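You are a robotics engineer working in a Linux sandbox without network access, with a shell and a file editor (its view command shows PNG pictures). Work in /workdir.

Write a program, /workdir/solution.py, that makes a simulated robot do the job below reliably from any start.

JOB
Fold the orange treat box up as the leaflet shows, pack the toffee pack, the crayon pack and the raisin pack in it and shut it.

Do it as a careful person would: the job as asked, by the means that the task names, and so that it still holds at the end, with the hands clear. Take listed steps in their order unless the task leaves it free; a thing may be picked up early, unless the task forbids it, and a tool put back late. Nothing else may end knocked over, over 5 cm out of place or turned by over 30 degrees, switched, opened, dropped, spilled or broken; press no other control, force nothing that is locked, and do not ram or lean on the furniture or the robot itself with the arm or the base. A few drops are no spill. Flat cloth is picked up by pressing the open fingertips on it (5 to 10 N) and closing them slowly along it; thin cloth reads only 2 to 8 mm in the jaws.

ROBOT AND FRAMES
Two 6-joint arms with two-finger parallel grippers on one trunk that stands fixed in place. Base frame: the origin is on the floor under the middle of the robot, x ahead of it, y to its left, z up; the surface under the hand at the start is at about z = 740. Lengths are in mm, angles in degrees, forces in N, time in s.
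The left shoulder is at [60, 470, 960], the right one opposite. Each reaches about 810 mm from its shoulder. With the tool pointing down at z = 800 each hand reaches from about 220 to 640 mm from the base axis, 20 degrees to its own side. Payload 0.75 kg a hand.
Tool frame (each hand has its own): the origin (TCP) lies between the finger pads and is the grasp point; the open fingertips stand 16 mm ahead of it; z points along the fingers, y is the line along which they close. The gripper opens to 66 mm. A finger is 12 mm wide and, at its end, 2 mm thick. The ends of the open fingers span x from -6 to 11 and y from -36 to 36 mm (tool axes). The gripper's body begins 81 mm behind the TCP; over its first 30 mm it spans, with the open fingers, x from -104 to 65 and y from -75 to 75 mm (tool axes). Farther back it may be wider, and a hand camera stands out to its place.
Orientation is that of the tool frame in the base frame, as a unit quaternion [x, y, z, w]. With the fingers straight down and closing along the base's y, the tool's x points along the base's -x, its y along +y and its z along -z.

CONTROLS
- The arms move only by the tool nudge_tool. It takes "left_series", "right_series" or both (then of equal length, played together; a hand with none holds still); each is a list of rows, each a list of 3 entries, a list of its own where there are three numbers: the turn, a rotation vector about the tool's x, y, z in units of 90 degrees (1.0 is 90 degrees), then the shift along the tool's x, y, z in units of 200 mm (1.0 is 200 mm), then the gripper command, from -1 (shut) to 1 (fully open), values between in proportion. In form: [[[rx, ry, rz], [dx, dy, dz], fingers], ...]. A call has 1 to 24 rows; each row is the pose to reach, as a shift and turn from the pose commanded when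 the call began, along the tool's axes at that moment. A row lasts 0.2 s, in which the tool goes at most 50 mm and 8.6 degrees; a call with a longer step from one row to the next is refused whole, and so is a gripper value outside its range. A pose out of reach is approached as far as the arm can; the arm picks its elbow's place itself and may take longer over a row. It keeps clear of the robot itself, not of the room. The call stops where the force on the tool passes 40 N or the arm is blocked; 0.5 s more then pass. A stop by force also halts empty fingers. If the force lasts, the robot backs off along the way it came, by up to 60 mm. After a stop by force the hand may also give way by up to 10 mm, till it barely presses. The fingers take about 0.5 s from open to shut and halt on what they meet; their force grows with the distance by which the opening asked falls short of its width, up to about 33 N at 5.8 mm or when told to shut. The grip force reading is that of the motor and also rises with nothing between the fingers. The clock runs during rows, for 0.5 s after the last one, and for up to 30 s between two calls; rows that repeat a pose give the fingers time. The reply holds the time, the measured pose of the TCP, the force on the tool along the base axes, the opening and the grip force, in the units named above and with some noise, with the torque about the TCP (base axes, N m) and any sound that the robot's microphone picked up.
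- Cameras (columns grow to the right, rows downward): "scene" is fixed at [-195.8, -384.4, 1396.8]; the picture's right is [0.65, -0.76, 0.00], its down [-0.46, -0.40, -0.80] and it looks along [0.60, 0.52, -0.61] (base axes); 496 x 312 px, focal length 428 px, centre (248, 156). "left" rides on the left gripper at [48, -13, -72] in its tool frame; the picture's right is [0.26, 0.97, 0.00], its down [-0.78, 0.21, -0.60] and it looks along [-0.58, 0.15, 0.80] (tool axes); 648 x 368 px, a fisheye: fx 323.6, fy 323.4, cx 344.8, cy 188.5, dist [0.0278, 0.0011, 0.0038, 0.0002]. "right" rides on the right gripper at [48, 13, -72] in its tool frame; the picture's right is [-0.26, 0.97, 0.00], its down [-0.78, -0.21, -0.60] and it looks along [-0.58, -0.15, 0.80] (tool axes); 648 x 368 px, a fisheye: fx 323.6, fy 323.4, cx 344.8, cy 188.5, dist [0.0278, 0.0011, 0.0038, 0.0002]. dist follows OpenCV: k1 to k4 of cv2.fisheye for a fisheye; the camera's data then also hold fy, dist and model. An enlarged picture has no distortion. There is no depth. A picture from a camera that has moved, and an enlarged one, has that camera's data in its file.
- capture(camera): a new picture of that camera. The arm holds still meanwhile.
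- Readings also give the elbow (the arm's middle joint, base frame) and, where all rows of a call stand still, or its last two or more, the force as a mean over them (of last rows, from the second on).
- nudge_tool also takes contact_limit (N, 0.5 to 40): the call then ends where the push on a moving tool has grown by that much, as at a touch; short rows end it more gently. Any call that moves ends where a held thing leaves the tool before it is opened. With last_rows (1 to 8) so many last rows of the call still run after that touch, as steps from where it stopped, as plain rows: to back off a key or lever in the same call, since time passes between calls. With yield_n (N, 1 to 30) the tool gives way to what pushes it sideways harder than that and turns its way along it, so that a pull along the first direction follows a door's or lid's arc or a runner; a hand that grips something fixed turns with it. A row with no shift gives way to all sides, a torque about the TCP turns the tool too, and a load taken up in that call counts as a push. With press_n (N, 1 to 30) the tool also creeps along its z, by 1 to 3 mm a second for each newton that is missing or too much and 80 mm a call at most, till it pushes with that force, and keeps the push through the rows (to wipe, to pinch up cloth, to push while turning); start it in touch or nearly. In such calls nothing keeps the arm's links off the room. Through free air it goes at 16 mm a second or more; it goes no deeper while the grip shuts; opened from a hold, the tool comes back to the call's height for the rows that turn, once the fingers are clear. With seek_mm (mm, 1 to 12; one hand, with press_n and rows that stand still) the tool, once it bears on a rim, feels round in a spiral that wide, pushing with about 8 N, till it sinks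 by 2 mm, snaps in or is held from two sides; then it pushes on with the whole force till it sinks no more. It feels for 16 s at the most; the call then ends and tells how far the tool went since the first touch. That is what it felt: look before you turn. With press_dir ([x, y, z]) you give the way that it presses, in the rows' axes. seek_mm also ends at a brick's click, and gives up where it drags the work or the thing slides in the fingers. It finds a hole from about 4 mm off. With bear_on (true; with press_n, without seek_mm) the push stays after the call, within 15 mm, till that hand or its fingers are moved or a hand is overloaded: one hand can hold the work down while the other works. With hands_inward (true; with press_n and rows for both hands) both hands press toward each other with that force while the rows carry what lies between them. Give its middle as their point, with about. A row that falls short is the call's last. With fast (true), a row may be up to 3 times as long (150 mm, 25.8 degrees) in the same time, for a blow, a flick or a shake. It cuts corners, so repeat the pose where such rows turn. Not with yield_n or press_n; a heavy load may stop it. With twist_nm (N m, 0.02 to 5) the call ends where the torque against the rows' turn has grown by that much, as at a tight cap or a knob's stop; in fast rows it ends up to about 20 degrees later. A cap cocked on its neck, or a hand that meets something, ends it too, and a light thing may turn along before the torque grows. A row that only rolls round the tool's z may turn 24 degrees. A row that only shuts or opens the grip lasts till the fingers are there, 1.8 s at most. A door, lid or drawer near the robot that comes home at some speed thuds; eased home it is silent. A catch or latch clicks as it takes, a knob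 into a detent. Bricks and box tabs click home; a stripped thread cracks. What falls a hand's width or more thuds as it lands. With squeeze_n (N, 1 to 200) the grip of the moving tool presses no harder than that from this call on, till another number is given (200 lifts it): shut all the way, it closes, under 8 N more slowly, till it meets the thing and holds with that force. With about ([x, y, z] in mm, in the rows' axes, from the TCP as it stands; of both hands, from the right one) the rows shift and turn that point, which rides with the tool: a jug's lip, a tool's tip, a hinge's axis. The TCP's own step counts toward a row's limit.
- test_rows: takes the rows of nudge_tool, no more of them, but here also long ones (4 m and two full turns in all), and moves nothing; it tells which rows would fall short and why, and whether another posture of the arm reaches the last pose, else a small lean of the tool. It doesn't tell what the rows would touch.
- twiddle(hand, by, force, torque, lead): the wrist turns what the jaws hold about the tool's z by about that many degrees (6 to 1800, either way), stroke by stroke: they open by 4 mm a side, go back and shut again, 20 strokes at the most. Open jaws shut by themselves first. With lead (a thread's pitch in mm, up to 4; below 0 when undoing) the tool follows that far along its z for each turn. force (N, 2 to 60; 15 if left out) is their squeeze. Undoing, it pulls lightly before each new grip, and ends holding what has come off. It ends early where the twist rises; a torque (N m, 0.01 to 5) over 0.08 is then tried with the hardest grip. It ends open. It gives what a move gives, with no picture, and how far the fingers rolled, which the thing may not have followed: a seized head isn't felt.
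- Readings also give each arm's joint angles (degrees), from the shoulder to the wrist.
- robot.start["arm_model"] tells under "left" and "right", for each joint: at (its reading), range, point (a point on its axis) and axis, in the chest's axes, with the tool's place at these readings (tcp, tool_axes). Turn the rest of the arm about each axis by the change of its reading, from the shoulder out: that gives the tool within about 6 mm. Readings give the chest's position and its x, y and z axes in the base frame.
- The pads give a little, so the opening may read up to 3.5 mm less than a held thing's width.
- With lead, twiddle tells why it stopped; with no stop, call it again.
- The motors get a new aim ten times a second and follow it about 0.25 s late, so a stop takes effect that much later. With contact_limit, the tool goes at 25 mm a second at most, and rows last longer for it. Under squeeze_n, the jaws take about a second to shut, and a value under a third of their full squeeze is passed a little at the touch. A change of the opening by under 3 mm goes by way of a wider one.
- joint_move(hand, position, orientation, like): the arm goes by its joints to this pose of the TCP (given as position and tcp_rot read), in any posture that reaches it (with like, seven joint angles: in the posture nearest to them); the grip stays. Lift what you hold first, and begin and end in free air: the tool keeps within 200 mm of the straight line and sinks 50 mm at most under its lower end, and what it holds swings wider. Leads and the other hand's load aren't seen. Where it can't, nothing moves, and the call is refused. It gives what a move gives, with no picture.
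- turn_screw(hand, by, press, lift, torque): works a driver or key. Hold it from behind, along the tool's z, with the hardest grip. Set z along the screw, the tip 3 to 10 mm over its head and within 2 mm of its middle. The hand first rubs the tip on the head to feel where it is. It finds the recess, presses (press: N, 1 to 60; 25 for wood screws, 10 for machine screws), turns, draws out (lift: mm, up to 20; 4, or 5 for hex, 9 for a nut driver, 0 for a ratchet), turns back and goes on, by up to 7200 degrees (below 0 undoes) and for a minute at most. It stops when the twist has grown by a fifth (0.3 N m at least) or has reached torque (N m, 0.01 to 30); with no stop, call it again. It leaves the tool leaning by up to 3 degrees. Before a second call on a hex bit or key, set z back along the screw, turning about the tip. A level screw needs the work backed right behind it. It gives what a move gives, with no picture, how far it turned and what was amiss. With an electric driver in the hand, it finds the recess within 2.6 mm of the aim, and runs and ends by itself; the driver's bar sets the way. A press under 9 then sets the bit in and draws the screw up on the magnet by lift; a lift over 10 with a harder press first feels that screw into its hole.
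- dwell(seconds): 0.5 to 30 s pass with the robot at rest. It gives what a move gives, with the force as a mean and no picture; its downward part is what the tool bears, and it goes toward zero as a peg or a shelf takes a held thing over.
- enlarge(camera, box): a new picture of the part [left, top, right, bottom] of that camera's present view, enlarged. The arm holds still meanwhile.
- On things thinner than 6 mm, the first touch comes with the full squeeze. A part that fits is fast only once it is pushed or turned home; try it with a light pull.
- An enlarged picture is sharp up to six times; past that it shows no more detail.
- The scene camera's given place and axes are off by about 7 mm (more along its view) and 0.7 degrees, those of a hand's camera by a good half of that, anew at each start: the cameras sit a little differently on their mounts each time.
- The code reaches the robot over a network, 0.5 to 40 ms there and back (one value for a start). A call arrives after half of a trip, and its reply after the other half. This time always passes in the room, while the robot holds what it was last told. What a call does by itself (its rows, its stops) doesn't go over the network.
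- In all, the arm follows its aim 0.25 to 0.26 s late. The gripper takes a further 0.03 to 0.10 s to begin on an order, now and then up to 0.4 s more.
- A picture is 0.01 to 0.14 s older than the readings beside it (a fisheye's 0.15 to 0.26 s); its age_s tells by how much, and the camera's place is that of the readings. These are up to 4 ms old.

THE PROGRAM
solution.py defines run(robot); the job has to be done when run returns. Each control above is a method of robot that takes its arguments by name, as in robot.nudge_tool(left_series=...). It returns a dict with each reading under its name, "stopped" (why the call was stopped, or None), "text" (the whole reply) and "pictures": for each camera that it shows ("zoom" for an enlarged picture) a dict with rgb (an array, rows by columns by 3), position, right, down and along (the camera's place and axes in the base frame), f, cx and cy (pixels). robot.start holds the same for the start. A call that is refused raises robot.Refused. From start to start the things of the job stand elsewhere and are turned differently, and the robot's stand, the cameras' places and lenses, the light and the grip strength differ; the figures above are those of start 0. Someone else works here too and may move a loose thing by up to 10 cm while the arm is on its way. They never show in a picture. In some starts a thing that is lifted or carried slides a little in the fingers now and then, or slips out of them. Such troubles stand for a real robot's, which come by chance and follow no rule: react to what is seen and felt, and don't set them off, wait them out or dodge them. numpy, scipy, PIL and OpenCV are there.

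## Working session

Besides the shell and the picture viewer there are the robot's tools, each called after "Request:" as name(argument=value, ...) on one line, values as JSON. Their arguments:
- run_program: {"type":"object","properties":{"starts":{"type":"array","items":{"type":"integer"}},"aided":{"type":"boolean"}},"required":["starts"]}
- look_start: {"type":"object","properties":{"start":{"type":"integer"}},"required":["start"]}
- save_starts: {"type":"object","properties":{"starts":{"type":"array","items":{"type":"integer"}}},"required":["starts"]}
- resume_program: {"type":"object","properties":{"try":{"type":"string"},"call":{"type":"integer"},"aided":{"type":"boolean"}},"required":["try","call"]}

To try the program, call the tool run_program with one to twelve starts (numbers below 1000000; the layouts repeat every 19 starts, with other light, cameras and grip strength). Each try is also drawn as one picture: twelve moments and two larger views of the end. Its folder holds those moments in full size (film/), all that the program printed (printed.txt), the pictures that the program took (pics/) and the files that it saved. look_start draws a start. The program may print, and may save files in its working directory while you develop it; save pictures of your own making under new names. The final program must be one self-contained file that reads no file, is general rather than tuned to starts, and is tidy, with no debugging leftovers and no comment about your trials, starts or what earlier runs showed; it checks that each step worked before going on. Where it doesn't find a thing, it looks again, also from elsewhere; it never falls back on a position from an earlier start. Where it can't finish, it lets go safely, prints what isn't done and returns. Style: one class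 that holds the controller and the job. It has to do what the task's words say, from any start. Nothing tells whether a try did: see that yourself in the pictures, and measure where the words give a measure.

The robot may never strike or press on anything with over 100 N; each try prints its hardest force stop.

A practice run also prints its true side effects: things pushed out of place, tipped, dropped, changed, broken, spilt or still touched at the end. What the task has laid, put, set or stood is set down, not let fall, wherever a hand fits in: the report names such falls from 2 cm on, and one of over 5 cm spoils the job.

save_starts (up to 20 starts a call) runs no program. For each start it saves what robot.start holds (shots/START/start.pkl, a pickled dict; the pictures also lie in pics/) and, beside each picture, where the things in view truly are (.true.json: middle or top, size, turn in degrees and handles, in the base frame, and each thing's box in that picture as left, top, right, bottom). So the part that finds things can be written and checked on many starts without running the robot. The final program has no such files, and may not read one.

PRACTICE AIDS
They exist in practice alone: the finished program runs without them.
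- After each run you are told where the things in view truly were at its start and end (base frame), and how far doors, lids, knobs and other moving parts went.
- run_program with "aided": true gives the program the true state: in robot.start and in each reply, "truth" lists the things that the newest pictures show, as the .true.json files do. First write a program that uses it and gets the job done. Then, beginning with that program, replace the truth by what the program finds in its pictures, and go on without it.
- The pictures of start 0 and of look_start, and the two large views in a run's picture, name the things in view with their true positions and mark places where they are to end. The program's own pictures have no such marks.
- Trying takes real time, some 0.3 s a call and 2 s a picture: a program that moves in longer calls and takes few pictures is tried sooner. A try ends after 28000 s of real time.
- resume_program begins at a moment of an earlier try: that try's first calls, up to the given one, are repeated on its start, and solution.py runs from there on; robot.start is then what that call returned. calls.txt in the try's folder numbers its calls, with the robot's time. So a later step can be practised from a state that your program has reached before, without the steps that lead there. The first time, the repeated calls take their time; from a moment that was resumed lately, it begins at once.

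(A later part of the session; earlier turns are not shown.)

```bash
cd /workdir && sed -n 292,362p src/p_job.py; cat src/n_look.py; cat dev.py; cat ex/full2.py ex/res.py; cat ev
```

```text
    def grip_frame(self, pack, others, leans, box, margin=4.0):
        """Tool axes, and their lean, in which the right hand can take a pack across its width."""
        others = np.concatenate([[(0, 0, 0)]] + [pack_points(other) for other in others])
        box = np.concatenate([[(0, 0, 0)], box[box[:, 2] > TABLE + 12]])

        def fits(rise, frame):
            q = self.posture("right", pack.place + rise * UP, frame)
            if q is None or q[4] < 0.15:
                return False
            shape = arm_shape(self.arms["right"], q, pack.size[1] + 18)
            return (room_left(shape, self.edge) > 8 + margin / 4 and gap_to_hand(shape, box) > margin
                    and gap_to_hand(shape, others) > 2 + margin / 8)

        for tilt, lean in product((0, 7, 14, 20), leans):
            for yaw in (pack.yaw, pack.yaw - np.copysign(180, pack.yaw))[:1 + (abs(pack.yaw) > 60)]:
                frame = turn(heading(yaw), -tilt) @ attitude(yaw, lean, yaw)
                if fits(0, frame) and fits(CARRY + 10, frame):
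                    return frame, lean
        return None, None

    def lies_well(self, pack, others, margin=8.0):
        """Whether a pack is clear of the folding and can be taken from there once the tray stands."""
        rim = pack_points(pack)
        x, y = np.abs(rim[:, 0] - FOLDING_SPOT[0]), FOLDING_SPOT[1] - rim[:, 1]
        if self.angles["right inner"] < 80:
            swept = np.concatenate([placed([box_points({})], *pose)[0]
                                    for pose in np.linspace(self.box_pose(), (*FOLDING_SPOT, 0), 4)])
            if np.any((x < 40 + margin / 2) & (y < 232 + margin / 2) | (x < 100 + margin / 2) & (y < 180 + margin / 2)):
                return False
            if cdist(rim[:, :2], swept[:, :2]).min() < 4 + margin:
                return False
        tray = placed([box_points(TRAY)], *PACKING_SPOT, 0)[0]
        return pack.place[1] < -70 and self.grip_frame(pack, others, [PACKING_LEAN], tray, margin)[1] is not None

    def easiest(self, names):
        """One of these packs that can be taken now, else a pack that is in the way of that."""
        box = self.to_base(box_points(self.angles))
        for name in sorted(self.packs, key=lambda name: (name not in names, self.packs[name].place[1])):
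            if self.grip_frame(self.packs[name], self.beside(name), LEANS, box)[1] is not None:
                return name
        raise Setback("the %s pack is out of the hand's reach" % names[0])

    def take_pack(self, name, leans):
        """Looks at a pack from above, grips it and lifts it a little; returns the tool's lean."""
        for _ in range(4):
            expected = self.packs[name].place
            tips = [np.maximum(np.r_[expected[:2], 0] - (55 + back, back / 2, 0), (250, -165, TABLE + 135))
                    for back in range(0, 200, 20)]
            tip = next((tip for tip in tips if self.posture("right", tip, attitude(0)) is not None), tips[-1])
            self.travel("right", tip, attitude(0), FULL, hold=2)
            pack = locate_pack(self.snap("right"), name)
            if not pack or pack.share < 0.6 or pack.good < 60:
                self.find_packs([name])
                continue
            self.packs[name] = pack
            if np.linalg.norm(pack.place - expected) < 25:
                break
        else:
            raise Setback("the %s pack is not where it was seen" % name)
        frame, lean = self.grip_frame(pack, self.beside(name), leans, self.to_base(box_points(self.angles)))
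        if frame is None:
            raise Setback("the %s pack is out of the hand's reach" % name)
        point = self.to_box(pack.place)
        self.travel("right", pack.place + (CARRY + 10) * UP, frame, pack.size[1] + 18)
        self.move("right", (point + 22 * UP,), step=20, exact=True)
        self.move("right", (point,), step=6, hold=1)
        self.grip("right", 15)
        self.carried = name
        self.check_load()
        self.move("right", (point + CARRY * UP,), step=10)

    # ------------------------------------------------------------------ looking

    def snap(self, hand):
        """A picture from a hand's camera, placed by the arm's calibration."""
        arm = self.arms[hand]
        picture = self.robot.capture(camera=hand)["pictures"][hand]
        return make_view(picture, *camera_pose(arm, arm.read + arm.offset, arm.mount))

    def box_pose(self):
        return np.r_[self.origin[:2], np.degrees(np.arctan2(self.axes[1, 0], self.axes[0, 0]))]

    def put_box(self, x, y, degrees=0.0, z=TABLE):
        self.origin, self.axes = np.array([x, y, z], float), turn(UP, degrees)

    def calibrate(self):
        """Finds the flat blank, and from pictures of it how far the arms and cameras are from where they read."""
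        sightings, mounts, blank = [], {}, self.box_pose()
        for hand in HANDS:
            self.park(OTHER[hand])
            views = []
            for tip, *angles in SURVEY[hand]:
                self.travel(hand, tip, attitude(*angles), FULL, hold=2, margin=25.0)
                views.append(self.snap(hand))
                fit = locate_camera(views[-1], blank)
                for degrees in (-25, 25):
                    if fit.share < 0.8:
                        fit = max(fit, locate_camera(views[-1], blank + (0, 0, degrees)), key=lambda fit: fit.share * fit.good)
                if fit.share >= 0.8 and fit.good >= 60:
                    sightings.append((hand, self.arms[hand].read.copy(), fit))
                    blank = (blank + fit.blank) / 2 if len(sightings) > 1 else fit.blank
            mounts[hand] = locate_mount(self.arms[hand], views)
            if sum(seen == hand for seen, _, _ in sightings) < 4 or mounts[hand].good < 100:
                raise Setback("the %s hand's camera does not see enough of the flat box" % hand)
        blank, errors, misses = calibrate_arms(self.arms, sightings, mounts, blank)
        self.put_box(*blank)
        if np.sort(misses)[-2] > 5 or misses.max() > 12:
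            raise Setback("the pictures of the flat box do not agree")
        for hand, arm in self.arms.items():
            arm.offset, arm.mount = np.radians(errors[hand][:6]), errors[hand][6:]

    def fit_box(self, views, loose):
        """Fits the box's pose and folds to pictures; the loose folds may be far from what is expected."""
        def model(values):
            return placed(box_faces(dict(zip(HINGES, values[4:]))), *values[:4])

        def draw(values):
            faces = model(values)
            return [pixel_loops(view, faces) for view in views]

        guess = np.r_[self.box_pose(), TABLE, [self.angles[name] for name in HINGES]]
        spread = np.r_[20.0, 20.0, 10.0, 1.0, [25.0 if name in loose else 3.0 for name in HINGES]]
        evidences = [card_evidence(view) for view in views]
        fit = fit_outline(evidences, draw, guess, spread, guess, (16, 10, 6, 4, 3))
        if fit.share < 0.95:
            firm = fit_outline(evidences, draw, guess, np.r_[spread[:4], np.full(len(HINGES), 2.0)], guess, (16, 8, 4, 3))
            fit = max(fit, firm, key=lambda fit: fit.good * fit.share)
        if fit.share < 0.93:
            free = np.eye(len(guess))[spread > 5]
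            rough = climb(list(zip(views, evidences)), lambda change: model(guess + change @ free), np.zeros(len(free)),
                          free @ spread * 2, (0.8, 0.4, 0.2, 0.08))
            start = guess + rough @ free
            second = fit_outline(evidences, draw, np.r_[start[:3], guess[3:]], spread, start, (10, 6, 4, 3))
            fit = max(fit, second, key=lambda fit: fit.good * fit.share)
        if fit.share < 0.8:
            faces = box_faces(self.angles)
            shifts = product(range(-120, 121, 30), range(-120, 121, 30), (-30, -10, 10, 30))
            rough = climb(list(zip(views, evidences)), lambda pose: placed(faces, *pose), guess[:3],
                          np.array([150.0, 150.0, 60.0]), (0.1, 0.05, 0.02), guess[:3] + list(shifts))
            start = np.r_[rough, guess[3:]]
            moved = fit_outline(evidences, draw, start, spread, start, (16, 10, 6, 4, 3))
            fit = max(fit, moved, key=lambda fit: fit.good * fit.share)
        return fit

    def look(self, hand, pose=None, expect=None):
        """Looks at the box, from elsewhere too if need be, and updates its pose and folds."""
        self.angles.update(expect or {})
        loose = set(expect or ())
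        for name in [pose] + [name for name in LOOKS[hand] if name != pose]:
            if name:
                point, *angles = LOOKS[hand][name]
                self.approach(hand, point, attitude(*angles), FULL, hold=2)
            self.view = self.snap(hand)
            fit = self.fit_box([self.view], loose)
            if fit.share > 0.7 and fit.good > 60:
                self.put_box(*fit.values[:4])
                self.angles = dict(zip(HINGES, fit.values[4:]))
                return
            loose = set(HINGES)
        raise Setback("the box is not to be made out")

    def find_packs(self, names):
        """Looks over the table until all these packs are found."""
        missing = set(names)
        for tip, *angles in SEARCH:
            self.travel("right", tip, attitude(*angles), FULL, hold=2)
            view = self.snap("right")
            if tip == SEARCH[0][0]:
                self.edge = min(table_edge(view) or self.edge, -215.0)
            for name in sorted(missing):
                fit = locate_pack(view, name)
                if fit and fit.share > 0.6 and fit.good > 70:
                    self.packs[name] = fit
                    missing.remove(name)
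            if not missing:
                return
        raise Setback("the %s pack is not to be seen" % " and the ".join(sorted(missing)))


import pickle, os, copy, sys, time, builtins
_out=open('out.txt','w',buffering=1)
def print(*a,**k):
    if 'file' in k: return builtins.print(*a,**k)
    builtins.print(*a,file=_out)
    if os.getcwd().startswith('/tmp/m') or str(a[0]).startswith(('Setback','Not done','The box','While')): builtins.print(*a)
np.set_printoptions(precision=1, suppress=True, linewidth=220)
TN={'front wall':'front','back wall':'back','lid':'lid','tuck flap':'tuck'}
for _s in HANDS: TN.update({_s+' '+a:_s+' '+b for a,b in (('front ear',)*2,('back ear',)*2,('outer wall','outer'),('wall top','top'),('inner wall','inner'),('lid wing','wing'))})
short=lambda n:''.join(w[0] for w in n.split()) if ' ' in n else n[0].upper()
class Spy:
    def __init__(s, robot): s.r=robot; s.wall={}; s.t0=time.time(); s.n=0; s.start=robot.start; s.Refused=robot.Refused; s.truth=[]; s.T={}; s.note(robot.start)
    def note(s,r):
        if r.get('truth'):
            s.truth=r['truth']
            for t in r['truth']: s.T[t['name']]=t
    def __getattr__(s,k):
        f=getattr(s.r,k)
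        def g(**kw):
            s.n+=1; t0=time.time(); r=f(**kw); s.note(r); s.wall[k]=s.wall.get(k,0)+time.time()-t0
            odd=[l for l in r['text'].split('\n') if l and not l.startswith(('t:','left_','right_','chest','taken','left joints allow','right joints allow','truth'))]
            odd=[l for l in odd if not l.startswith('stops so far')]
            if odd and k!='enlarge': print('   !',s.n,' | '.join(odd)[:200])
            return r
        return g
class Dev(BoxPacker):
    """Logs everything; with a state file, goes on from a marked step."""
    def __init__(s, robot, state=None):
        spy=Spy(robot); s.mock=type(robot).__name__=='Mock'; s.log=open('log.txt','w',buffering=1)
        if state:
            d=pickle.load(open(state,'rb')); spy.n=d.pop('n'); s.__dict__.update(d); s.robot=spy
            if s.mock: robot.sync(s)
        else: super().__init__(spy)
        if s.mock: robot.dev=s
    def mark(s,name):
        d={k:v for k,v in s.__dict__.items() if k not in('robot','mock','log')}; d['n']=s.robot.n; d['view']=None
        d['reply']={k:v for k,v in s.reply.items() if k!='pictures'}
        pickle.dump(d,open(name+'.pkl','wb')); print('MARK',name,'call',s.robot.n,'t',s.reply['t'],'wall %.0f'%(time.time()-s.robot.t0),{k[:3]:round(v) for k,v in s.robot.wall.items()},time.strftime('%H:%M:%S'))
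    def attempt(s,what,step):
        s.mark(step.__name__); return super().attempt(what,step)
    def truth_angles(s):
        return {TN[t['name'][17:]]:t['now'] for t in s.robot.truth if t['name'][17:] in TN}
    def take_reply(s,r):
        super().take_reply(r)
    def follow(s,paths,**k):
        f=sys._getframe(1); names=[]
        while f and len(names)<2:
            n=f.f_code.co_name
            if n not in('go','move','push','approach','follow'): names.append('%s:%d'%(n,f.f_lineno) if not names else n)
            f=f.f_back
        s.where='<'.join(names)
        try: super().follow(paths,**k)
        finally:
            o='%d t%.0f %s'%(s.robot.n,s.reply['t'],s.where)
            for h in paths:
                p=s.tip(h); o+=' %s%s e%s F%s w%.1f'%(h[0].upper(),p,p-s.to_box(s.pose(h,True)[0]),np.round(s.reply[h+'_wrist_force']).astype(int),s.reply[h+'_grip_width'])
            b=[t for t in s.robot.truth if t['name']=='orange treat box']
            if b and not s.mock: b=b[0]; o+=' box%s %.0f t%s'%(s.to_box(b['centre']).round(),b['yaw']+90-s.box_pose()[2],b['tilt'])
            if not s.mock: o+=' '+' '.join('%s=%.0f'%(short(n),a) for n,a in s.truth_angles().items() if abs(a)>2.5)
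            print(re.sub(r'\s+',' ',o).replace('[ ','['),file=s.log)
    def snap(s,hand):
        v=super().snap(hand); s.n_pic=s.robot.n
        if not s.mock: pickle.dump(dict(hand=hand,place=v.place,axes=v.axes,q=s.arms[hand].read,truth=s.robot.truth,pose=s.box_pose(),angles=dict(s.angles)),open('v%03d.pkl'%s.robot.n,'wb'))
        return v
    def fit_box(s,views,loose):
        t0=time.time(); f=super().fit_box(views,loose); t0=time.time()-t0; sd=np.sqrt(np.diag(f.doubt)); T=s.truth_angles() if not s.mock else {}
        o='  look %d g%d %.2f at%s z%.0f'%(s.robot.n,f.good,f.share,f.values[:3],f.values[3]-TABLE)+(' %.0fs'%t0 if t0>2 else '')
        b=[t for t in s.robot.truth if t['name']=='orange treat box']
        if b and not s.mock: o+=' err%s'%(f.values[:3]-[*b[0]['centre'][:2],b[0]['yaw']+90])
        for n,a,d in zip(HINGES,f.values[4:],sd[4:]):
            if (n in loose and len(loose)<9) or abs(a-s.angles[n])>6 or abs(a-T.get(n,a))>(6,13)['ear' in n]: o+=' %s=%.0f~%.0f'%(short(n),a,d)+('(%.0f)'%T[n] if n in T else '')
        print(re.sub(r'(?<=\S) +',' ',o).replace('[ ','['))
        if not s.mock: pickle.dump(dict(values=f.values,loose=loose),open('f%03d.pkl'%s.robot.n,'wb'))
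        return f
_edge=table_edge
def table_edge(view):
    e=_edge(view); print('  edge',e); return e
_cal,_pack=calibrate_arms,locate_pack
def calibrate_arms(arms,sightings,mounts,blank):
    r=_cal(arms,sightings,mounts,blank); print('  cal',r[0],'miss',r[2],'good',[f.good for _,_,f in sightings])
    for h in HANDS: print('   ',h,r[1][h],'fingers',mounts[h].values[:3],mounts[h].good)
    return r
def locate_pack(view,name,floor=TABLE):
    f=_pack(view,name,floor)
    if f: print('  pack',name,f.values,'g%d %.2f h%d'%(f.good,f.share,f.size[2]))
    return f
def resume(robot,state,first=None):
    c=Dev(robot,state); first=first or os.path.basename(state)[:-4]; all_steps=c.steps()
    k=[st.__name__ for _,st in all_steps].index(first); Dev.steps=lambda s:all_steps[k:]; c.do_job()
def auto(robot):
    import glob
    for f in sorted(glob.glob('/workdir/runs/*/[a-z]*.pkl'),reverse=True):
        if re.search(r'/[vf]\d+\.pkl',f) or int(f.split('/')[3][:3])<83: continue
        r=pickle.load(open(f,'rb'))['reply']
        if abs(r['t']-robot.start['t'])<2.5 and np.abs(np.r_[r['left_position'],r['right_position']]-np.r_[robot.start['left_position'],robot.start['right_position']]).max()<2.5: print('from',f); return f
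    raise SystemExit('no mark')
TRIES=2
def run(robot):
    Dev(robot).do_job()
TRIES=2
def run(robot):
    resume(robot,auto(robot))
#!/bin/bash
# ev RUN CALL [before] [after]: compact log around a call
R=/workdir/runs/$1; awk -v c=$2 -v a=${3:-4} -v b=${4:-2} '$1>=c-a && $1<=c+b' $R/log.txt | grep -v settle | sed -E 's/^([0-9]+) t[0-9]+ ([a-z_]+):([0-9]+)[<a-z_]*/\1 \2/; s/\.[0-9]([] ])/\1/g; s/\.([] ])/\1/g; s/ t0 / /; s/ [lr][fb]e=(7[0-9]|8[0-9]|90)//g; s/ \]/]/g; s/-0([] ])/0\1/g' | cut -c1-${W:-170}
```

```bash
cd /workdir && cat src/b_box.py; ls; ls runs 2>/dev/null | tail -20
```

```text
# The box's own frame: origin under the middle of its floor, x toward the lid, y to the left, z up.
CARD = 3.0
# Each pack's size, and its colour as weights of a pixel's warmth and redness.
PACKS = {
    "crayon": SimpleNamespace(size=(30, 70, 17), tint=(-4.5, 0.0), warm=-1),
    "toffee": SimpleNamespace(size=(36, 62, 18), tint=(6.0, -11.0), warm=1),
    "raisin": SimpleNamespace(size=(34, 50, 18), tint=(-5.2, 7.5), warm=1)}


def both_sides(half):
    return half + [(x, -y) for x, y in half[::-1]]


def box_panels():
    """Each panel of the flat blank: its parent, a point of its crease, the way out from there, its outline."""
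    panels = {
        "floor": (None, (0, 0), (1, 0), both_sides([(-51.5, 83.2), (51.5, 83.2)])),
        "front": ("floor", (-51.5, 0), (-1, 0),
                  both_sides([(-89.5, 0.5), (-91, 5.5), (-95, 9.3), (-100, 10.7), (-100, 81.7), (-51.5, 81.7)])),
        "back": ("floor", (51.5, 0), (1, 0), both_sides([(51.5, 81.7), (100.5, 81.7)])),
        "lid": ("back", (100.5, 0), (1, 0), both_sides([(100.5, 73), (200.6, 73)])),
        "tuck": ("lid", (200.6, 0), (1, 0),
                 both_sides([(200.6, 68.2), (221, 68.2), (229, 67.5), (236, 63), (241, 56), (242.7, 46)]))}
    ear = [(98.5, 80), (96.5, 104), (81, 128.3), (57.5, 128.3), (54, 124.5), (54, 80)]
    for side, sign in zip(HANDS, (1, -1)):
        for name, parent, crease, outline in (
                ("back ear", "back", 80, ear), ("front ear", "front", 80, [(-x, y) for x, y in ear]),
                ("outer", "floor", 83.2, [(-52.7, 83.2), (-52.7, 132.2), (52.7, 132.2), (52.7, 83.2)]),
                ("top", side + " outer", 132.2, [(-52.7, 132.2), (-52.7, 134), (-48.7, 134), (-48.7, 139),
                                                 (48.7, 139), (48.7, 134), (52.7, 134), (52.7, 132.2)]),
                ("inner", side + " top", 139, [(-48.7, 139), (-45.8, 187.5), (-9.7, 187.5), (-8, 190.5),
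                                               (8, 190.5), (9.7, 187.5), (45.8, 187.5), (48.7, 139)]),
                ("wing", "lid", 72, [(102.5, 72), (104, 79), (109, 86), (118, 95), (130, 104), (145, 112.6),
                                     (179, 112.6), (194, 73.5), (194, 72)])):
            panels[side + " " + name] = (parent, (0, sign * crease), (0, sign), [(x, sign * y) for x, y in outline])
    return {name: SimpleNamespace(parent=parent, crease=np.r_[crease, CARD / 2], axis=np.cross(np.r_[out, 0.0], UP),
                                  outline=np.array(outline, float))
            for name, (parent, crease, out, outline) in panels.items()}


PANELS = box_panels()
HINGES = [name for name in PANELS if name != "floor"]
ENDS = {"back": 1, "front": -1}
TRAY = {"back": 84, "front": 84, **{name: 90 for name in HINGES if name.endswith(("ear", "outer", "top", "inner"))}}


def folded(angles):
    """For each panel, the turn and the shift that take points of the flat blank to where these folds put them."""
    places = {None: (np.eye(3), np.zeros(3))}
    for name, panel in PANELS.items():
        frame, shift = places[panel.parent]
        step = rot(panel.axis * np.radians(angles.get(name, 0.0)))
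        places[name] = frame @ step, shift + frame @ (panel.crease - step @ panel.crease)
    return places


def on_panel(angles, name, point):
    """Where a point of the flat blank is, on a panel folded by these angles."""
    frame, shift = folded(angles)[name]
    return frame @ np.asarray(point, float) + shift


__pycache__
b
core0.py
core1.py
des.py
dev.py
dev_old.py
ev
ex
geo.py
kin.py
kin0.py
last
lg
lib.py
ma
mock.py
mont.py
pics
plot.py
pnp5.pkl
pnp6.pkl
runs
sh
shots
solution.py
src
start0
sub.py
t.py
t10.py
t2.py
t3.py
t4.py
t5.py
t6.py
t7.py
t8.py
t9.py
tol.py
v
vis0.py
vz.py
083_start15
083_start5
083_start8
084_start13
085_start13
086_start13
087_start13
088_start13
089_start0
089_start1
089_start10
089_start11
089_start12
089_start18
089_start2
089_start3
089_start4
089_start6
089_start7
089_start9
```

```bash
cd /workdir && sed -n '/MARK fold_sides/,$p' runs/089_start11/out.txt | cut -c1-220; ./ev 089_start11 320 40 55
```

```text
MARK fold_sides call 215 t 430.3 wall 806 {'nud': 668, 'cap': 80, 'dwe': 45} 05:51:44
  look 231 g180 0.95 at[365. 112.1 -4. ] z-0 err[4. -0.9 -0. ] F=84~1(84) B=84~1(85) lfe=82~3(66)
  look 247 g222 0.94 at[366.1 115.6 -3.9] z-0 err[4.1 -0.4 0.1] lfe=82~3(66) ro=46~1 rt=24~4 ri=14~4(3)
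   ! 261 heard: click
  look 267 g153 0.80 at[360.7 115.6 -6.9] z0 err[4.7 -2.4 0.1] lfe=82~3(66)
  look 283 g136 0.86 at[355.6 111.8 -7.7] z-0 err[3.6 -6.2 0.3] lo=17~3 lt=17~17 li=5~21 rt=84~3(90)
  look 298 g131 0.86 at[353.2 113.4 -7.6] z0 err[3.2 -5.6 -0.6] lo=17~3 lt=19~19 li=8~23 rt=84~3(91) ri=96~3(89)
  look 314 g132 0.85 at[350.9 114.5 -7.6] z0 err[2.9 -5.5 -0.6] lo=18~3 lt=20~20 li=9~23 rt=84~3(92) ri=96~3(88)
Setback while folding the side walls: the left side flap does not come up.
  look 321 g168 0.95 at[348.3 120.8 -3.6] z0 err[4.3 -3.2 0.4] lo=15~4(8) lt=43~17(38) li=29~19(-0) rbe=69~7 rfe=77~7
  look 323 g177 0.75 at[348.2 121.4 -3.4] z0 err[4.2 -2.6 0.6] li=29~3(-0)
  look 339 g130 0.72 at[345.8 2. -2.3] z-0 err[2.8 -3. -0.3] lo=13~3(9) lt=58~19(37) li=40~21(0)
  look 355 g92 0.61 at[348.3 -110.5 -0.8] z-0 err[2.3 -2.5 -0.8] lo=13~3 lt=52~19(38) li=35~21(1) rbe=70~3(89) ri=96~3(88)
  look 357 g107 0.91 at[350.4 -111.1 -0.4] z-0 err[4.4 -3.1 -0.4] F=95~23 L=-6~14(0) lo=9~2(10) lt=29~13(38) li=12~13(1)
   ! 368 heard: thud, thud
  look 373 g77 0.51 at[356.8 -220.4 1.2] z-0 err[1.8 -2.4 -0.8] F=95~3(84) lo=15~3 lt=20~16 li=13~17(1) ri=96~3(88)
  look 375 g53 0.41 at[345.8 -211.9 -6.4] z-0 err[-9.2 6.1 -8.4] F=95~25(84) L=-13~12(0) lo=3~3(10) li=10~15(1)
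  look 377 g11 0.73 at[356.3 -182. 0.5] z0 err[1.3 36. -1.5] F=97~25(84) L=-6~25(0) lo=39~22(10) lt=30~25(38) li=15~25(1)
  look 379 g66 0.46 at[326.4 -191.2 -19.5] z0 err[-28.6 26.8 -21.5] F=96~25(84) B=74~6(85) L=8~7(0) lo=23~5 lt=40~14(38) li=32~13(1) lw=12~6(-4) ri=96~25(88)
Setback while folding the side walls: the box is not to be made out.
Not done: folding the side walls, packing, folding the wings, folding the tuck flap, shutting the lid.
280 raise_side L[2 29 62] e[2 0 2] F[-2 5 4] w50 box[-8 0 4] -1 t2 ri=90 ro=90 rt=90 B=85 lw=-4 lfe=69 F=84
281 raise_side L[0 123 134] e[0 -3 1] F[4 -2 0] w50 box[-8 1 3] -1 t1 ri=90 ro=90 rt=90 lw=-4 F=84 B=85
282 travel L[13 128 190] e[-1 -1 0] F[-1 0 -3] w65 box[-9 1 3] -1 t1 ri=90 ro=90 rt=90 F=84 B=85 lw=-4
284 travel L[2 176 59] e[2 0 1] F[1 0 2] w50 box[-4 6 3] 0 t1 ri=90 ro=89 rt=90 lt=37 lo=6 F=84 B=85
285 raise_side L[2 176 18] e[2 0 2] F[1 0 2] w50 box[-4 6 3] 0 t1 ri=90 ro=89 rt=90 lt=34 lo=5 F=84
288 raise_side L[-1 176 10] e[-1 0 1] F[-3 3 6] w50 box[-4 6 3] 0 t1 ri=90 ro=89 rt=90 lt=29 F=84 lfe=69
289 raise_side L[4 157 11] e[4 0 3] F[-3 2 2] w50 box[-5 5 3] 0 t1 ri=90 ro=89 rt=90 lt=29 lo=5 lfe=69
290 raise_side L[3 135 58] e[3 0 3] F[0 0 -3] w50 box[-5 5 4] 1 t2 ri=90 ro=90 rt=91 lt=42 lo=13 lfe=69 lw=-4
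291 raise_side L[2 175 14] e[2 -1 2] F[1 -1 2] w50 box[-5 6 3] 1 t1 ri=90 ro=89 rt=90 lt=32 lo=4 F=84
292 raise_side L[5 154 15] e[5 0 3] F[-2 0 1] w50 box[-5 6 3] 1 t1 ri=90 ro=89 rt=90 lt=32 lo=5 lfe=69
294 raise_side L[2 58 95] e[2 1 0] F[-3 3 0] w50 box[-6 6 4] 1 t2 ri=89 ro=90 rt=91 lw=-4 lfe=69 F=84
295 raise_side L[6 31 64] e[6 2 5] F[-2 4 4] w50 box[-6 6 4] 1 t2 ri=89 ro=90 rt=91 B=85 lw=-4 lfe=69 F=84
296 raise_side L[1 126 134] e[1 0 1] F[4 -2 -1] w50 box[-6 6 3] 1 t1 ri=89 ro=90 rt=91 lw=-4 F=84 B=85
297 travel L[16 132 192] e[1 2 2] F[0 1 -2] w65 box[-6 6 3] 1 t1 ri=89 ro=89 rt=91 F=84 B=85 lw=-4
299 travel L[1 176 59] e[1 0 2] F[1 -1 1] w50 box[-4 5 3] 1 t1 ri=89 ro=89 rt=91 lt=37 lo=7 F=84 B=85
300 raise_side L[1 175 17] e[1 -1 2] F[1 0 2] w50 box[-5 5 3] 1 t1 ri=89 ro=89 rt=91 lt=34 lo=5 F=84
304 raise_side L[2 175 9] e[2 0 1] F[0 0 5] w50 box[-5 5 3] 1 t1 ri=89 ro=89 rt=91 lt=29 F=84
305 raise_side L[3 156 11] e[3 0 2] F[-4 3 1] w50 box[-5 6 3] 1 t1 ri=89 ro=89 rt=91 lt=29 lo=6
306 raise_side L[2 134 58] e[2 0 3] F[0 1 -2] w50 box[-5 6 4] 1 t2 ri=89 ro=90 rt=92 lt=43 lo=14 lw=-4
307 raise_side L[2 176 13] e[2 0 1] F[1 0 2] w50 box[-5 6 3] 1 t1 ri=89 ro=89 rt=92 lt=31 lo=3 F=84
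308 raise_side L[5 154 15] e[5 0 2] F[-3 2 1] w50 box[-5 6 3] 1 t1 ri=89 ro=89 rt=92 lt=31 lo=6
310 raise_side L[2 58 94] e[2 1 0] F[-3 3 0] w50 box[-6 6 4] 1 t2 ri=88 ro=90 rt=92 lw=-4 F=84
311 raise_side L[7 30 64] e[7 1 4] F[-2 5 4] w50 box[-6 6 4] 1 t2 ri=88 ro=90 rt=92 B=85 lw=-4 F=84
312 raise_side L[0 127 134] e[0 1 1] F[3 -3 -1] w50 box[-6 6 4] 1 t1 ri=88 ro=89 rt=92 lw=-4 F=84 B=85
313 travel L[16 130 193] e[1 0 3] F[0 0 -3] w65 box[-6 6 3] 1 t1 ri=88 ro=89 rt=92 F=84 B=85 lw=-4
315 let_go R[3 -74 19] e[2 3 3] F[4 6 1] w8 box[-5 9 5] 4 t4 ri=88 ro=89 rt=92 F=84 B=85 lw=-4
316 let_go R[2 -74 19] e[1 4 3] F[1 0 0] w30 box[-8 9 1] 4 ri=88 ro=89 rt=91 F=84 B=85 lw=-4
317 let_go R[0 -137 102] e[0 0 -2] F[1 6 0] w30 box[-8 9 1] 4 rt=91 ro=89 ri=88 lw=-4 F=84 B=85
318 travel R[35 -341 212] e[0 1 2] F[3 2 0] w66 box[-8 9 1] 4 lw=-4 lt=38 lo=8 B=85 F=84
319 travel L[-36 193 212] e[0 1 3] F[2 -1 0] w65 box[-8 9 1] 4 lw=-4 lt=38 lo=8 F=84
320 travel L[16 130 190] e[1 0 0] F[-3 1 -1] w65 box[-8 9 1] 4 lw=-4 lt=38 lo=8 B=85 F=84
322 travel L[-58 120 142] e[1 0 2] F[4 -3 0] w65 box[-5 3 1] 0 lw=-4 lt=38 lo=8 F=84 B=85
324 travel L[4 176 60] e[4 0 3] F[2 0 2] w50 box[-4 2 1] -1 lt=38 lo=8 lw=-4 B=85
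325 raise_side L[2 175 18] e[2 0 2] F[1 0 1] w50 box[-4 2 1] -1 lt=34 lo=6 lw=-4 B=85 F=84
329 raise_side L[0 176 10] e[0 0 1] F[-2 1 4] w50 box[-4 2 4] -1 t2 lt=30 lo=4 lw=-4 B=85 F=84
330 raise_side L[4 156 11] e[4 -1 2] F[-3 2 1] w50 box[-4 2 1] -1 lt=30 lo=6 lw=-4 B=85 F=84
331 raise_side L[2 134 58] e[2 0 3] F[-2 -1 -3] w50 box[-4 -3 7] -1 t4 lt=36 lo=10 lw=-4 B=85 F=84
332 raise_side L[1 174 15] e[1 -1 2] F[1 -1 2] w50 box[-4 -4 2] -1 lt=30 lo=4 lw=-4 B=85 F=84
333 raise_side L[3 152 15] e[3 -1 2] F[-2 1 2] w50 box[-4 -4 1] -1 lt=29 lo=6 lw=-4 B=85 F=84
335 raise_side L[2 57 94] e[2 1 0] F[-3 2 -1] w50 box[-1 -75 16] 1 t10 lt=36 lo=10 lw=-4 B=85 F=84
336 raise_side L[4 29 60] e[4 0 0] F[-3 3 1] w50 box[2 -117 1] 1 lt=37 lo=9 lw=-4 B=85 F=84
337 raise_side L[3 126 135] e[3 0 3] F[4 -1 -1] w50 box[2 -117 1] 1 lw=-4 lt=37 lo=9 rt=91
338 travel L[16 129 192] e[1 0 2] F[-1 0 -2] w65 box[2 -117 1] 1 lw=-4 lt=37 rt=91 lo=9 ro=89
340 travel L[3 177 60] e[3 1 2] F[0 -1 1] w50 box[-3 3 1] 0 lt=37 lo=9 lw=-4 B=85 F=84
341 raise_side L[3 178 18] e[3 1 2] F[1 -1 3] w50 box[-3 3 1] 0 lt=32 lo=5 lw=-4 B=85 F=84
345 raise_side L[0 176 10] e[0 0 1] F[-1 1 5] w50 box[-3 3 4] 1 t2 lt=30 lo=4 lw=-4 B=85 F=84
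346 raise_side L[3 157 11] e[3 0 2] F[-3 2 1] w50 box[-3 3 1] 0 lt=30 lo=6 lw=-4 B=85 F=84
347 raise_side L[4 135 56] e[4 0 1] F[0 1 -2] w50 box[-2 -3 6] 0 t3 lt=36 lo=10 lw=-4 B=85 F=84
348 raise_side L[4 174 14] e[4 -1 2] F[-3 3 2] w50 box[-2 -3 1] 0 lt=30 lo=3 lw=-4 B=85 F=84
349 raise_side L[3 153 14] e[3 0 2] F[-3 3 1] w50 box[-2 -3 1] 0 lt=30 lo=6 lw=-4 B=85 F=84
351 raise_side L[5 59 95] e[5 2 0] F[-3 3 0] w50 box[4 -73 15] 2 t9 lt=39 lo=11 lw=-4 B=85 F=84
352 raise_side L[7 29 61] e[7 0 1] F[-3 4 1] w50 box[6 -110 3] 2 t1 lt=40 lo=11 lw=-4 B=85 F=84
353 raise_side L[4 128 133] e[4 2 0] F[3 -2 -2] w50 box[5 -110 1] 2 lw=-4 lt=38 rt=91 lo=10 ro=89
354 travel L[18 131 191] e[3 1 1] F[0 0 -2] w65 box[5 -110 1] 2 rt=91 lw=-4 ro=89 ri=88 lt=38
356 travel L[-56 60 149] e[3 0 0] F[-2 6 0] w65 box[5 -110 1] 2 lw=-4 lt=38 lo=10 rt=91 ro=89
358 travel L[7 178 61] e[7 1 3] F[0 -1 2] w50 box[-4 3 1] 0 lt=38 lo=10 lw=-4 rt=91 B=85
359 raise_side L[3 176 17] e[3 0 1] F[0 -2 1] w50 box[-4 3 1] 0 lt=33 lo=6 lw=-4 B=85 rt=91 F=84
363 raise_side L[1 173 10] e[1 -2 1] F[-2 2 6] w50 box[-4 3 2] -1 lt=31 lo=4 lw=-4 B=85 F=84 rt=91
364 raise_side L[3 155 10] e[3 -1 2] F[-2 2 1] w50 box[-4 3 1] -1 lt=31 lo=6 lw=-4 B=85 F=84
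365 raise_side L[3 135 54] e[3 0 0] F[0 1 -2] w50 box[-3 3 4] -1 t2 lt=40 lo=11 lw=-4 B=85 F=84
366 raise_side L[3 173 16] e[3 -2 3] F[-3 2 2] w50 box[-3 3 1] -1 lt=34 lo=6 lw=-4 B=85 rt=91 F=84
367 raise_side L[3 152 15] e[3 -2 2] F[-3 4 2] w50 box[-3 3 1] -1 lt=34 lo=6 lw=-4 B=85 F=84
369 raise_side L[5 55 96] e[5 -1 2] F[-4 6 0] w50 box[2 -74 8] 1 t10 lt=41 lo=11 lw=-4 B=85 F=84
370 raise_side L[6 28 61] e[6 0 2] F[-4 7 0] w50 box[4 -107 2] 2 t4 lt=39 lo=10 lw=-4 B=85 F=84
371 raise_side L[6 128 132] e[6 1 0] F[3 -5 0] w50 box[5 -107 1] 2 lw=-4 lt=38 lo=10 rt=91 F=84
372 travel L[18 130 192] e[3 0 2] F[-4 6 -2] w65 box[5 -107 1] 2 lw=-4 rt=91 F=84 ri=88 B=85 ro=89
374 travel L[-53 57 153] e[6 -2 3] F[-4 9 -1] w65 box[5 -107 1] 2 lw=-4 lt=38 lo=10 rt=91 F=84
```

```bash
cd /workdir && ./ev 089_start11 260 30 20; ./ev 089_start18 275 18 14
```

```text
230 travel R[15 -129 189] e[0 0 0] F[-4 -5 -1] w66 box[0 3 2] -1 F=84 lfe=66 B=85 lw=-4
232 travel R[1 -173 58] e[1 2 0] F[0 1 0] w50 box[-4 1 2] 0 F=84 lfe=66 B=85
233 raise_side R[0 -172 15] e[0 3 0] F[1 1 2] w50 box[-4 1 2] 0 F=84 lfe=66 B=85
237 raise_side R[1 -175 9] e[1 0 0] F[0 1 2] w50 box[-4 1 2] 0 F=84 lfe=66 B=85
238 raise_side R[3 -164 9] e[3 -7 0] F[-8 -20 14] w51 box[-4 2 2] 0 F=84 lfe=66 B=85
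239 raise_side R[2 -136 53] e[2 -2 -1] F[-1 -4 -2] w50 box[-3 4 2] 1 ri=16 F=85 rt=20 lfe=66 ro=17 B=85
240 raise_side R[0 -174 12] e[0 1 0] F[-2 -3 1] w50 box[-3 4 2] 1 t1 F=85 rt=6 lfe=66 ro=3 B=85
241 raise_side R[1 -158 9] e[1 -4 -3] F[-5 -11 2] w51 box[-3 4 2] 1 rt=6 F=84 lfe=66 B=85
243 raise_side R[1 -57 93] e[1 -1 0] F[-3 -6 1] w50 box[-3 4 2] 1 ri=8 F=84 lfe=66 rt=14 ro=83
244 raise_side R[5 -27 66] e[5 1 6] F[-4 -11 6] w50 box[-3 4 1] 1 ri=12 F=84 rt=70 lfe=66 ro=91 rfe=91 B=82
245 raise_side R[0 -127 131] e[0 0 0] F[3 6 0] w50 box[-3 4 2] 1 F=84 lfe=66 ri=3 rt=34 B=82 ro=47
246 travel R[16 -131 189] e[1 -1 0] F[-1 -1 -3] w66 box[-3 4 2] 0 F=84 lfe=66 B=82 ri=3
248 travel R[123 -147 99] e[-1 2 0] F[1 0 2] w0 box[-4 0 2] 0 F=84 lfe=66 B=82 ri=3
249 push_up_back R[122 -85 91] e[-2 2 1] F[-5 -4 0] w0 box[-4 0 2] 0 F=84 lfe=66 B=82
250 push_up_back R[54 -88 93] e[0 0 -1] F[5 5 -1] w0 box[-4 0 4] 0 t3 F=87 lfe=66 ri=3 rt=34 ro=44 B=93
251 push_up_back R[100 -148 118] e[0 2 -1] F[4 4 -2] w0 box[-4 0 2] 0 t1 F=85 lfe=66 B=87 ri=3 lw=-4
252 travel R[1 -187 108] e[1 0 0] F[2 4 -2] w45 box[-4 0 2] 0 t1 F=85 lfe=66 ri=3 rt=34 B=87
253 roll_side R[1 -187 52] e[1 0 0] F[1 1 1] w45 box[-4 0 2] 0 t1 F=85 lfe=66 ri=3 rt=34 ro=44 B=87
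257 roll_side R[0 -94 69] e[0 0 0] F[-1 -6 1] w45 box[-4 0 2] 0 rt=43 ri=4 F=84 lfe=66 ro=89
258 roll_side R[1 -73 40] e[1 5 5] F[0 -2 4] w42 box[-4 0 2] 0 rt=93 ri=18 ro=90 F=84 lfe=66 B=85
259 roll_side R[0 -71 17] e[0 3 1] F[-2 -5 3] w31 box[-4 0 2] 0 ri=54 ro=90 rt=94 F=85 lfe=66 B=85
260 roll_side R[1 -80 19] e[1 0 2] F[0 -2 1] w8 box[-3 2 1] 1 ri=110 ro=90 rt=70 F=85 lfe=66 B=85
261 roll_side R[1 -80 17] e[1 0 9] F[4 -17 31] w9 box[-3 2 1] 1 ri=99 ro=90 rt=82 F=85 lfe=66 B=85
262 roll_side R[-2 -82 17] e[-2 -2 0] F[13 9 14] w8 box[-5 1 1] -1 ri=96 ro=90 rt=84 F=85 lfe=66 B=85
263 let_go L[-54 26 38] e[0 0 0] F[-1 3 1] w2 box[-6 0 2] -1 ri=96 ro=90 rt=85 F=86 lfe=66 B=85
264 let_go L[-53 25 39] e[1 -1 1] F[-1 1 1] w25 box[-9 2 3] -2 t1 ri=95 ro=90 rt=86 F=86 lfe=66 B=85
265 let_go L[-72 121 113] e[4 -6 5] F[3 -2 -2] w25 box[-9 2 3] -2 t1 ri=94 ro=90 rt=86 F=86 B=85 lfe=66
266 travel L[-57 116 142] e[2 -3 2] F[-3 2 -1] w65 box[-10 2 3] -3 t1 ri=94 ro=90 rt=86 F=86 B=85 lw=-4 lfe=66
268 travel L[2 168 62] e[2 -8 5] F[1 1 2] w50 box[-5 2 3] 0 t1 ri=94 ro=90 rt=86 F=86 B=85
269 raise_side L[2 168 19] e[2 -7 3] F[0 0 2] w50 box[-5 2 3] 0 t1 ri=94 ro=90 rt=86 lfe=66
273 raise_side L[0 174 10] e[0 -2 1] F[1 -2 1] w50 box[-6 2 3] 0 t1 ri=94 ro=90 rt=86 F=86
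274 raise_side L[2 162 9] e[2 5 1] F[-4 11 4] w51 box[-6 2 3] 0 t1 ri=94 ro=90 rt=86 lfe=66
275 raise_side L[1 135 58] e[1 1 2] F[0 3 -3] w50 box[-6 1 3] 0 t1 ri=94 ro=90 rt=87 li=14 lt=23 lo=16 lfe=66 lw=-4
276 raise_side L[0 172 14] e[0 -3 2] F[1 0 1] w50 box[-6 1 3] 0 t1 ri=93 ro=90 rt=88 lt=7 F=86 lfe=66
277 raise_side L[2 158 13] e[2 4 0] F[-4 11 3] w51 box[-6 1 2] -1 ri=93 ro=90 rt=88 li=4 lt=12 lfe=66
279 raise_side L[-1 57 94] e[-1 0 0] F[-3 3 1] w50 box[-7 1 4] -1 t2 ri=90 ro=90 rt=90 lw=-4 lfe=69 F=84
280 raise_side L[2 29 62] e[2 0 2] F[-2 5 4] w50 box[-8 0 4] -1 t2 ri=90 ro=90 rt=90 B=85 lw=-4 lfe=69 F=84
257 travel R[1 -185 114] e[1 2 6] F[2 4 -2] w46 box[-3 -2 2] 0 F=84 lfe=69 ri=3 rt=34 B=87
258 roll_side R[1 -186 56] e[1 1 3] F[1 1 1] w46 box[-3 -2 2] 0 F=84 lfe=69 ri=3 rt=34 ro=45
262 roll_side R[1 -95 68] e[1 -1 -1] F[-3 -6 1] w46 box[-3 -2 2] 0 rt=42 ri=3 F=84 lfe=69 ro=90
263 roll_side R[1 -75 38] e[1 2 3] F[-2 -3 4] w42 box[-3 -2 1] 0 rt=94 ri=24 ro=89 F=84 lfe=69 B=85
264 roll_side R[0 -72 17] e[0 2 1] F[-2 -3 3] w30 box[-3 -2 2] 0 ri=58 ro=88 rt=94 F=85 lfe=69 B=85
265 roll_side R[3 -80 19] e[3 0 2] F[4 8 -5] w8 box[-2 0 2] 1 ri=111 ro=90 rt=70 F=85 lfe=69 B=85
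266 roll_side R[1 -81 17] e[1 -1 10] F[4 -12 30] w8 box[-3 -1 1] 0 ri=99 ro=90 rt=81 F=85 lfe=69 B=85
267 roll_side R[-3 -83 17] e[-3 -3 0] F[10 7 11] w8 box[-5 -3 1] -2 ri=98 ro=90 rt=82 F=85 lfe=69 B=85
268 let_go L[-55 29 34] e[0 0 1] F[3 -3 1] w2 box[-6 -3 2] -2 t1 ri=97 ro=90 rt=83 F=87 lfe=69 B=85
269 let_go L[-55 29 32] e[0 0 0] F[-2 2 3] w26 box[-7 -3 3] -3 t1 ri=97 ro=90 rt=84 F=87 lfe=69 B=85
270 let_go L[-76 128 104] e[0 0 2] F[2 -3 -2] w26 box[-7 -3 3] -3 t1 ri=96 ro=90 rt=84 F=87 B=85 lfe=69
271 travel L[-60 121 138] e[0 1 -1] F[-2 3 -2] w66 box[-8 -3 3] -3 t1 ri=96 ro=90 rt=84 F=87 B=85 lfe=69
273 travel L[0 177 55] e[0 0 -2] F[1 -1 2] w50 box[-4 1 2] -1 t1 ri=96 ro=90 rt=84 F=87 B=85
274 raise_side L[-3 175 13] e[-3 0 -1] F[1 0 1] w50 box[-4 2 2] -1 t1 ri=96 ro=90 rt=84 F=87 lfe=69
277 raise_side L[-1 176 8] e[-1 0 0] F[-3 3 4] w50 box[-5 2 2] -1 t1 ri=96 ro=90 rt=84 F=87
278 raise_side L[0 164 8] e[0 7 0] F[-4 11 11] w50 box[-6 2 2] -1 t1 ri=96 ro=90 rt=84 lfe=69
279 raise_side L[0 137 53] e[0 2 -2] F[0 2 -3] w50 box[-6 0 1] -1 t1 ri=96 ro=90 rt=85 li=14 lt=22 lo=16 lfe=69
280 raise_side L[0 176 13] e[0 0 0] F[-1 1 2] w50 box[-6 1 2] -2 t1 ri=95 ro=90 rt=86 lt=7 F=87
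281 raise_side L[-2 160 11] e[-2 6 -1] F[-4 8 2] w51 box[-6 1 2] -2 t1 ri=95 ro=90 rt=86 lt=8 lfe=69
283 raise_side L[0 58 93] e[0 2 0] F[-3 4 2] w50 box[-6 1 2] -2 t1 ri=94 ro=90 rt=86 li=7 lt=25 lo=79
284 raise_side L[0 30 61] e[0 1 1] F[-4 6 6] w50 box[-6 1 1] -2 ri=94 ro=90 rt=86 li=9 lt=82 lo=90
285 raise_side L[2 125 133] e[2 0 0] F[2 -3 -2] w50 box[-6 1 1] -2 t1 ri=94 ro=90 rt=87 F=84 B=85 lt=40
286 travel L[15 131 188] e[0 1 -1] F[0 0 -3] w66 box[-6 1 2] -2 t1 ri=94 ro=90 rt=87 F=84 B=85
288 travel L[0 186 110] e[0 -1 2] F[3 -3 -1] w46 box[-3 2 3] -1 t1 ri=94 ro=90 rt=87 F=84 B=85 lt=40
289 roll_side L[0 186 52] e[0 -1 0] F[0 0 1] w46 box[-3 2 3] -1 t1 ri=94 ro=90 rt=87 lt=40 F=84 lo=46 B=85
```

```bash
cd /workdir && for s in 1 2 4 6 9 10 11 12 18; do echo "== $s"; grep -E 'fold_ear:' runs/089_start$s/log.txt | grep -oE '[lr][fb]e=[0-9]+' | awk -F= '{if($2>m[$1])m[$1]=$2; l[$1]=$2} END{for(k in m) printf "%s max %s last %s; ", k, m[k], l[k]; print ""}'; grep -E 'raise_side:' runs/089_start$s/log.txt | head -1 | grep -oE ' ([lr][fb]e|F|B)=[0-9]+' | tr -d '\n'; echo; done; grep -E 'fold_ear:' runs/089_start11/log.txt | sed -E 's/\.[0-9]([] ])/\1/g' | cut -c1-200
```

```text
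== 1
rbe max 146 last 75; lfe max 153 last 79; rfe max 157 last 81; lbe max 162 last 83; 
 lfe=79 F=87 lbe=83 rbe=75 rfe=81 B=84
== 2
rbe max 158 last 82; lfe max 162 last 84; rfe max 156 last 84; lbe max 154 last 80; 
 F=84 lfe=84 lbe=80 rbe=82 rfe=84 B=84
== 4
rbe max 159 last 82; lfe max 161 last 77; rfe max 155 last 84; lbe max 159 last 82; 
 F=84 lfe=77 lbe=82 rbe=82 rfe=84 B=84
== 6
rbe max 162 last 84; lfe max 163 last 66; rfe max 160 last 82; lbe max 156 last 80; 
 F=85 lfe=66 lbe=80 rbe=83 rfe=82 B=85
== 9
rbe max 148 last 76; lfe max 151 last 77; rfe max 159 last 82; lbe max 165 last 85; 
 F=84 lfe=77 rbe=76 lbe=85 rfe=82 B=79
== 10
rbe max 154 last 79; lfe max 161 last 83; rfe max 166 last 86; lbe max 162 last 83; 
 F=85 lfe=82 lbe=83 rbe=79 rfe=86 B=84
== 11
rbe max 154 last 79; lfe max 164 last 66; rfe max 163 last 85; lbe max 152 last 78; 
 F=84 lfe=66 rbe=79 rfe=85 lbe=78 B=85
== 12
rbe max 161 last 83; lfe max 160 last 76; rfe max 157 last 81; lbe max 157 last 80; 
 F=84 lfe=76 lbe=80 rbe=83 rfe=81 B=85
== 18
rbe max 155 last 80; lfe max 171 last 69; rfe max 166 last 86; lbe max 155 last 80; 
 F=84 lfe=69 lbe=80 rbe=80 rfe=86 B=84
164 t322 fold_ear:1194<fold_ears L[-96 143 22] e[0 -1 2] F[-3 2 1] w0 box[-4. 2. 2.] 0 t0 rbe=-11 lfe=3 rfe=-13
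168 t326 fold_ear:1195<fold_ears L[-98 116 15] e[-1 1 -0] F[-3 0 2] w0 box[-4. 2. 2.] 0 t0 lfe=3 rbe=-11 rfe=-13 F=79
169 t331 fold_ear:1196<fold_ears L[-36 50. 17] e[-1. 0 1] F[4 -1 -2] w0 box[-4. 2. 1.] 0 t0 lfe=164 F=80 rbe=-11 rfe=-13 B=80
170 t333 fold_ear:1197<fold_ears L[-27 102 19] e[-0 -0 2] F[4 -2 -2] w0 box[-4. 2. 1.] 0 t0 lfe=84 rbe=-11 rfe=-13
171 t335 fold_ear:1198<fold_ears L[-30 133 118] e[-3 0 0] F[-1 0 -1] w0 box[-4. 2. 1.] 0 t0 rbe=-11 rfe=-13 lw=-4 lfe=84
173 t338 fold_ear:1194<fold_ears L[94 144. 18] e[-3. -1. -1] F[-4 2 2] w0 box[-4. 2. 1.] 0 t0 rbe=-11 rfe=-13 lw=-4
177 t342 fold_ear:1195<fold_ears L[93 113 14] e[-3 -1 -1] F[-3 1 2] w0 box[-4. 2. 2.] 0 t0 rbe=-11 rfe=-13 lw=-4
178 t347 fold_ear:1196<fold_ears L[30 52 12] e[-5 3. -3] F[-3 3 3] w0 box[-4. 2. 1.] 0 t0 lbe=152 lfe=84 rbe=-11 rfe=-13 B=82 lw=-4
179 t349 fold_ear:1197<fold_ears L[22 102 16] e[-3 0 -0] F[-2 0 2] w0 box[-4. 2. 2.] 0 t0 lbe=78 lfe=66 rbe=-11 rfe=-13 lw=-4
180 t351 fold_ear:1198<fold_ears L[22 133 119] e[-3 0 1] F[-1 -1 -2] w0 box[-4. 2. 2.] 0 t0 rbe=-11 rfe=-13 lw=-4 lbe=78 lfe=66
199 t398 fold_ear:1194<fold_ears R[-97 -144 20] e[0 0 0] F[-2 -3 1] w0 box[-4. 0. 2.] 0 t0 lbe=78 lfe=66 rfe=-13 lw=-4 B=80
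201 t400 fold_ear:1195<fold_ears R[-98 -115 15] e[-0 -0 -0] F[-2 -4 2] w0 box[-4. 0. 2.] 0 t0 rfe=-13 lbe=78 lfe=66 lw=-4 F=77
202 t405 fold_ear:1196<fold_ears R[-35 -51 14] e[0 -1 -1] F[-3 -5 2] w0 box[-4. 0. 2.] 0 t0 rfe=163 lbe=78 lfe=66 F=80 rbe=-11 B=80
203 t407 fold_ear:1197<fold_ears R[-26 -102 15] e[-0 -1 -2] F[3 4 -1] w0 box[-4. 1. 2.] 0 t0 rfe=85 lbe=78 lfe=66 rbe=-11 lw=-4
204 t409 fold_ear:1198<fold_ears R[-26 -131. 118. ] e[-0 -0 -0] F[0 0 -2] w0 box[-4. 1. 2.] 0 t0 lbe=78 lfe=66 lw=-4 rfe=85 B=80
206 t413 fold_ear:1194<fold_ears R[95 -145 17] e[-2. -0 -2] F[-3 -2 3] w0 box[-4. 1. 2.] 0 t0 lbe=78 lfe=66 rbe=-11 lw=-4
210 t417 fold_ear:1195<fold_ears R[94 -115 14] e[-3 -0 -1] F[-3 -2 2] w0 box[-4. 1. 2.] 0 t0 rbe=-11 lbe=78 lfe=66 lw=-4
211 t422 fold_ear:1196<fold_ears R[32 -51 13. ] e[-3 -2 -3. ] F[-4 -3 2] w0 box[-4. 1. 2.] 0 t0 rbe=154 lbe=78 lfe=66 B=82 rfe=85
212 t424 fold_ear:1197<fold_ears R[25. -104 15. ] e[-2 -2. -2] F[3 3 -3] w0 box[-4. 1. 2.] 0 t0 rbe=79 lbe=78 lfe=66 rfe=85
213 t426 fold_ear:1198<fold_ears R[26 -132. 117] e[-1 0 -0] F[-1 0 -2] w0 box[-4. 1. 2.] 0 t0 lbe=78 lfe=66 lw=-4 rbe=79 rfe=85
```

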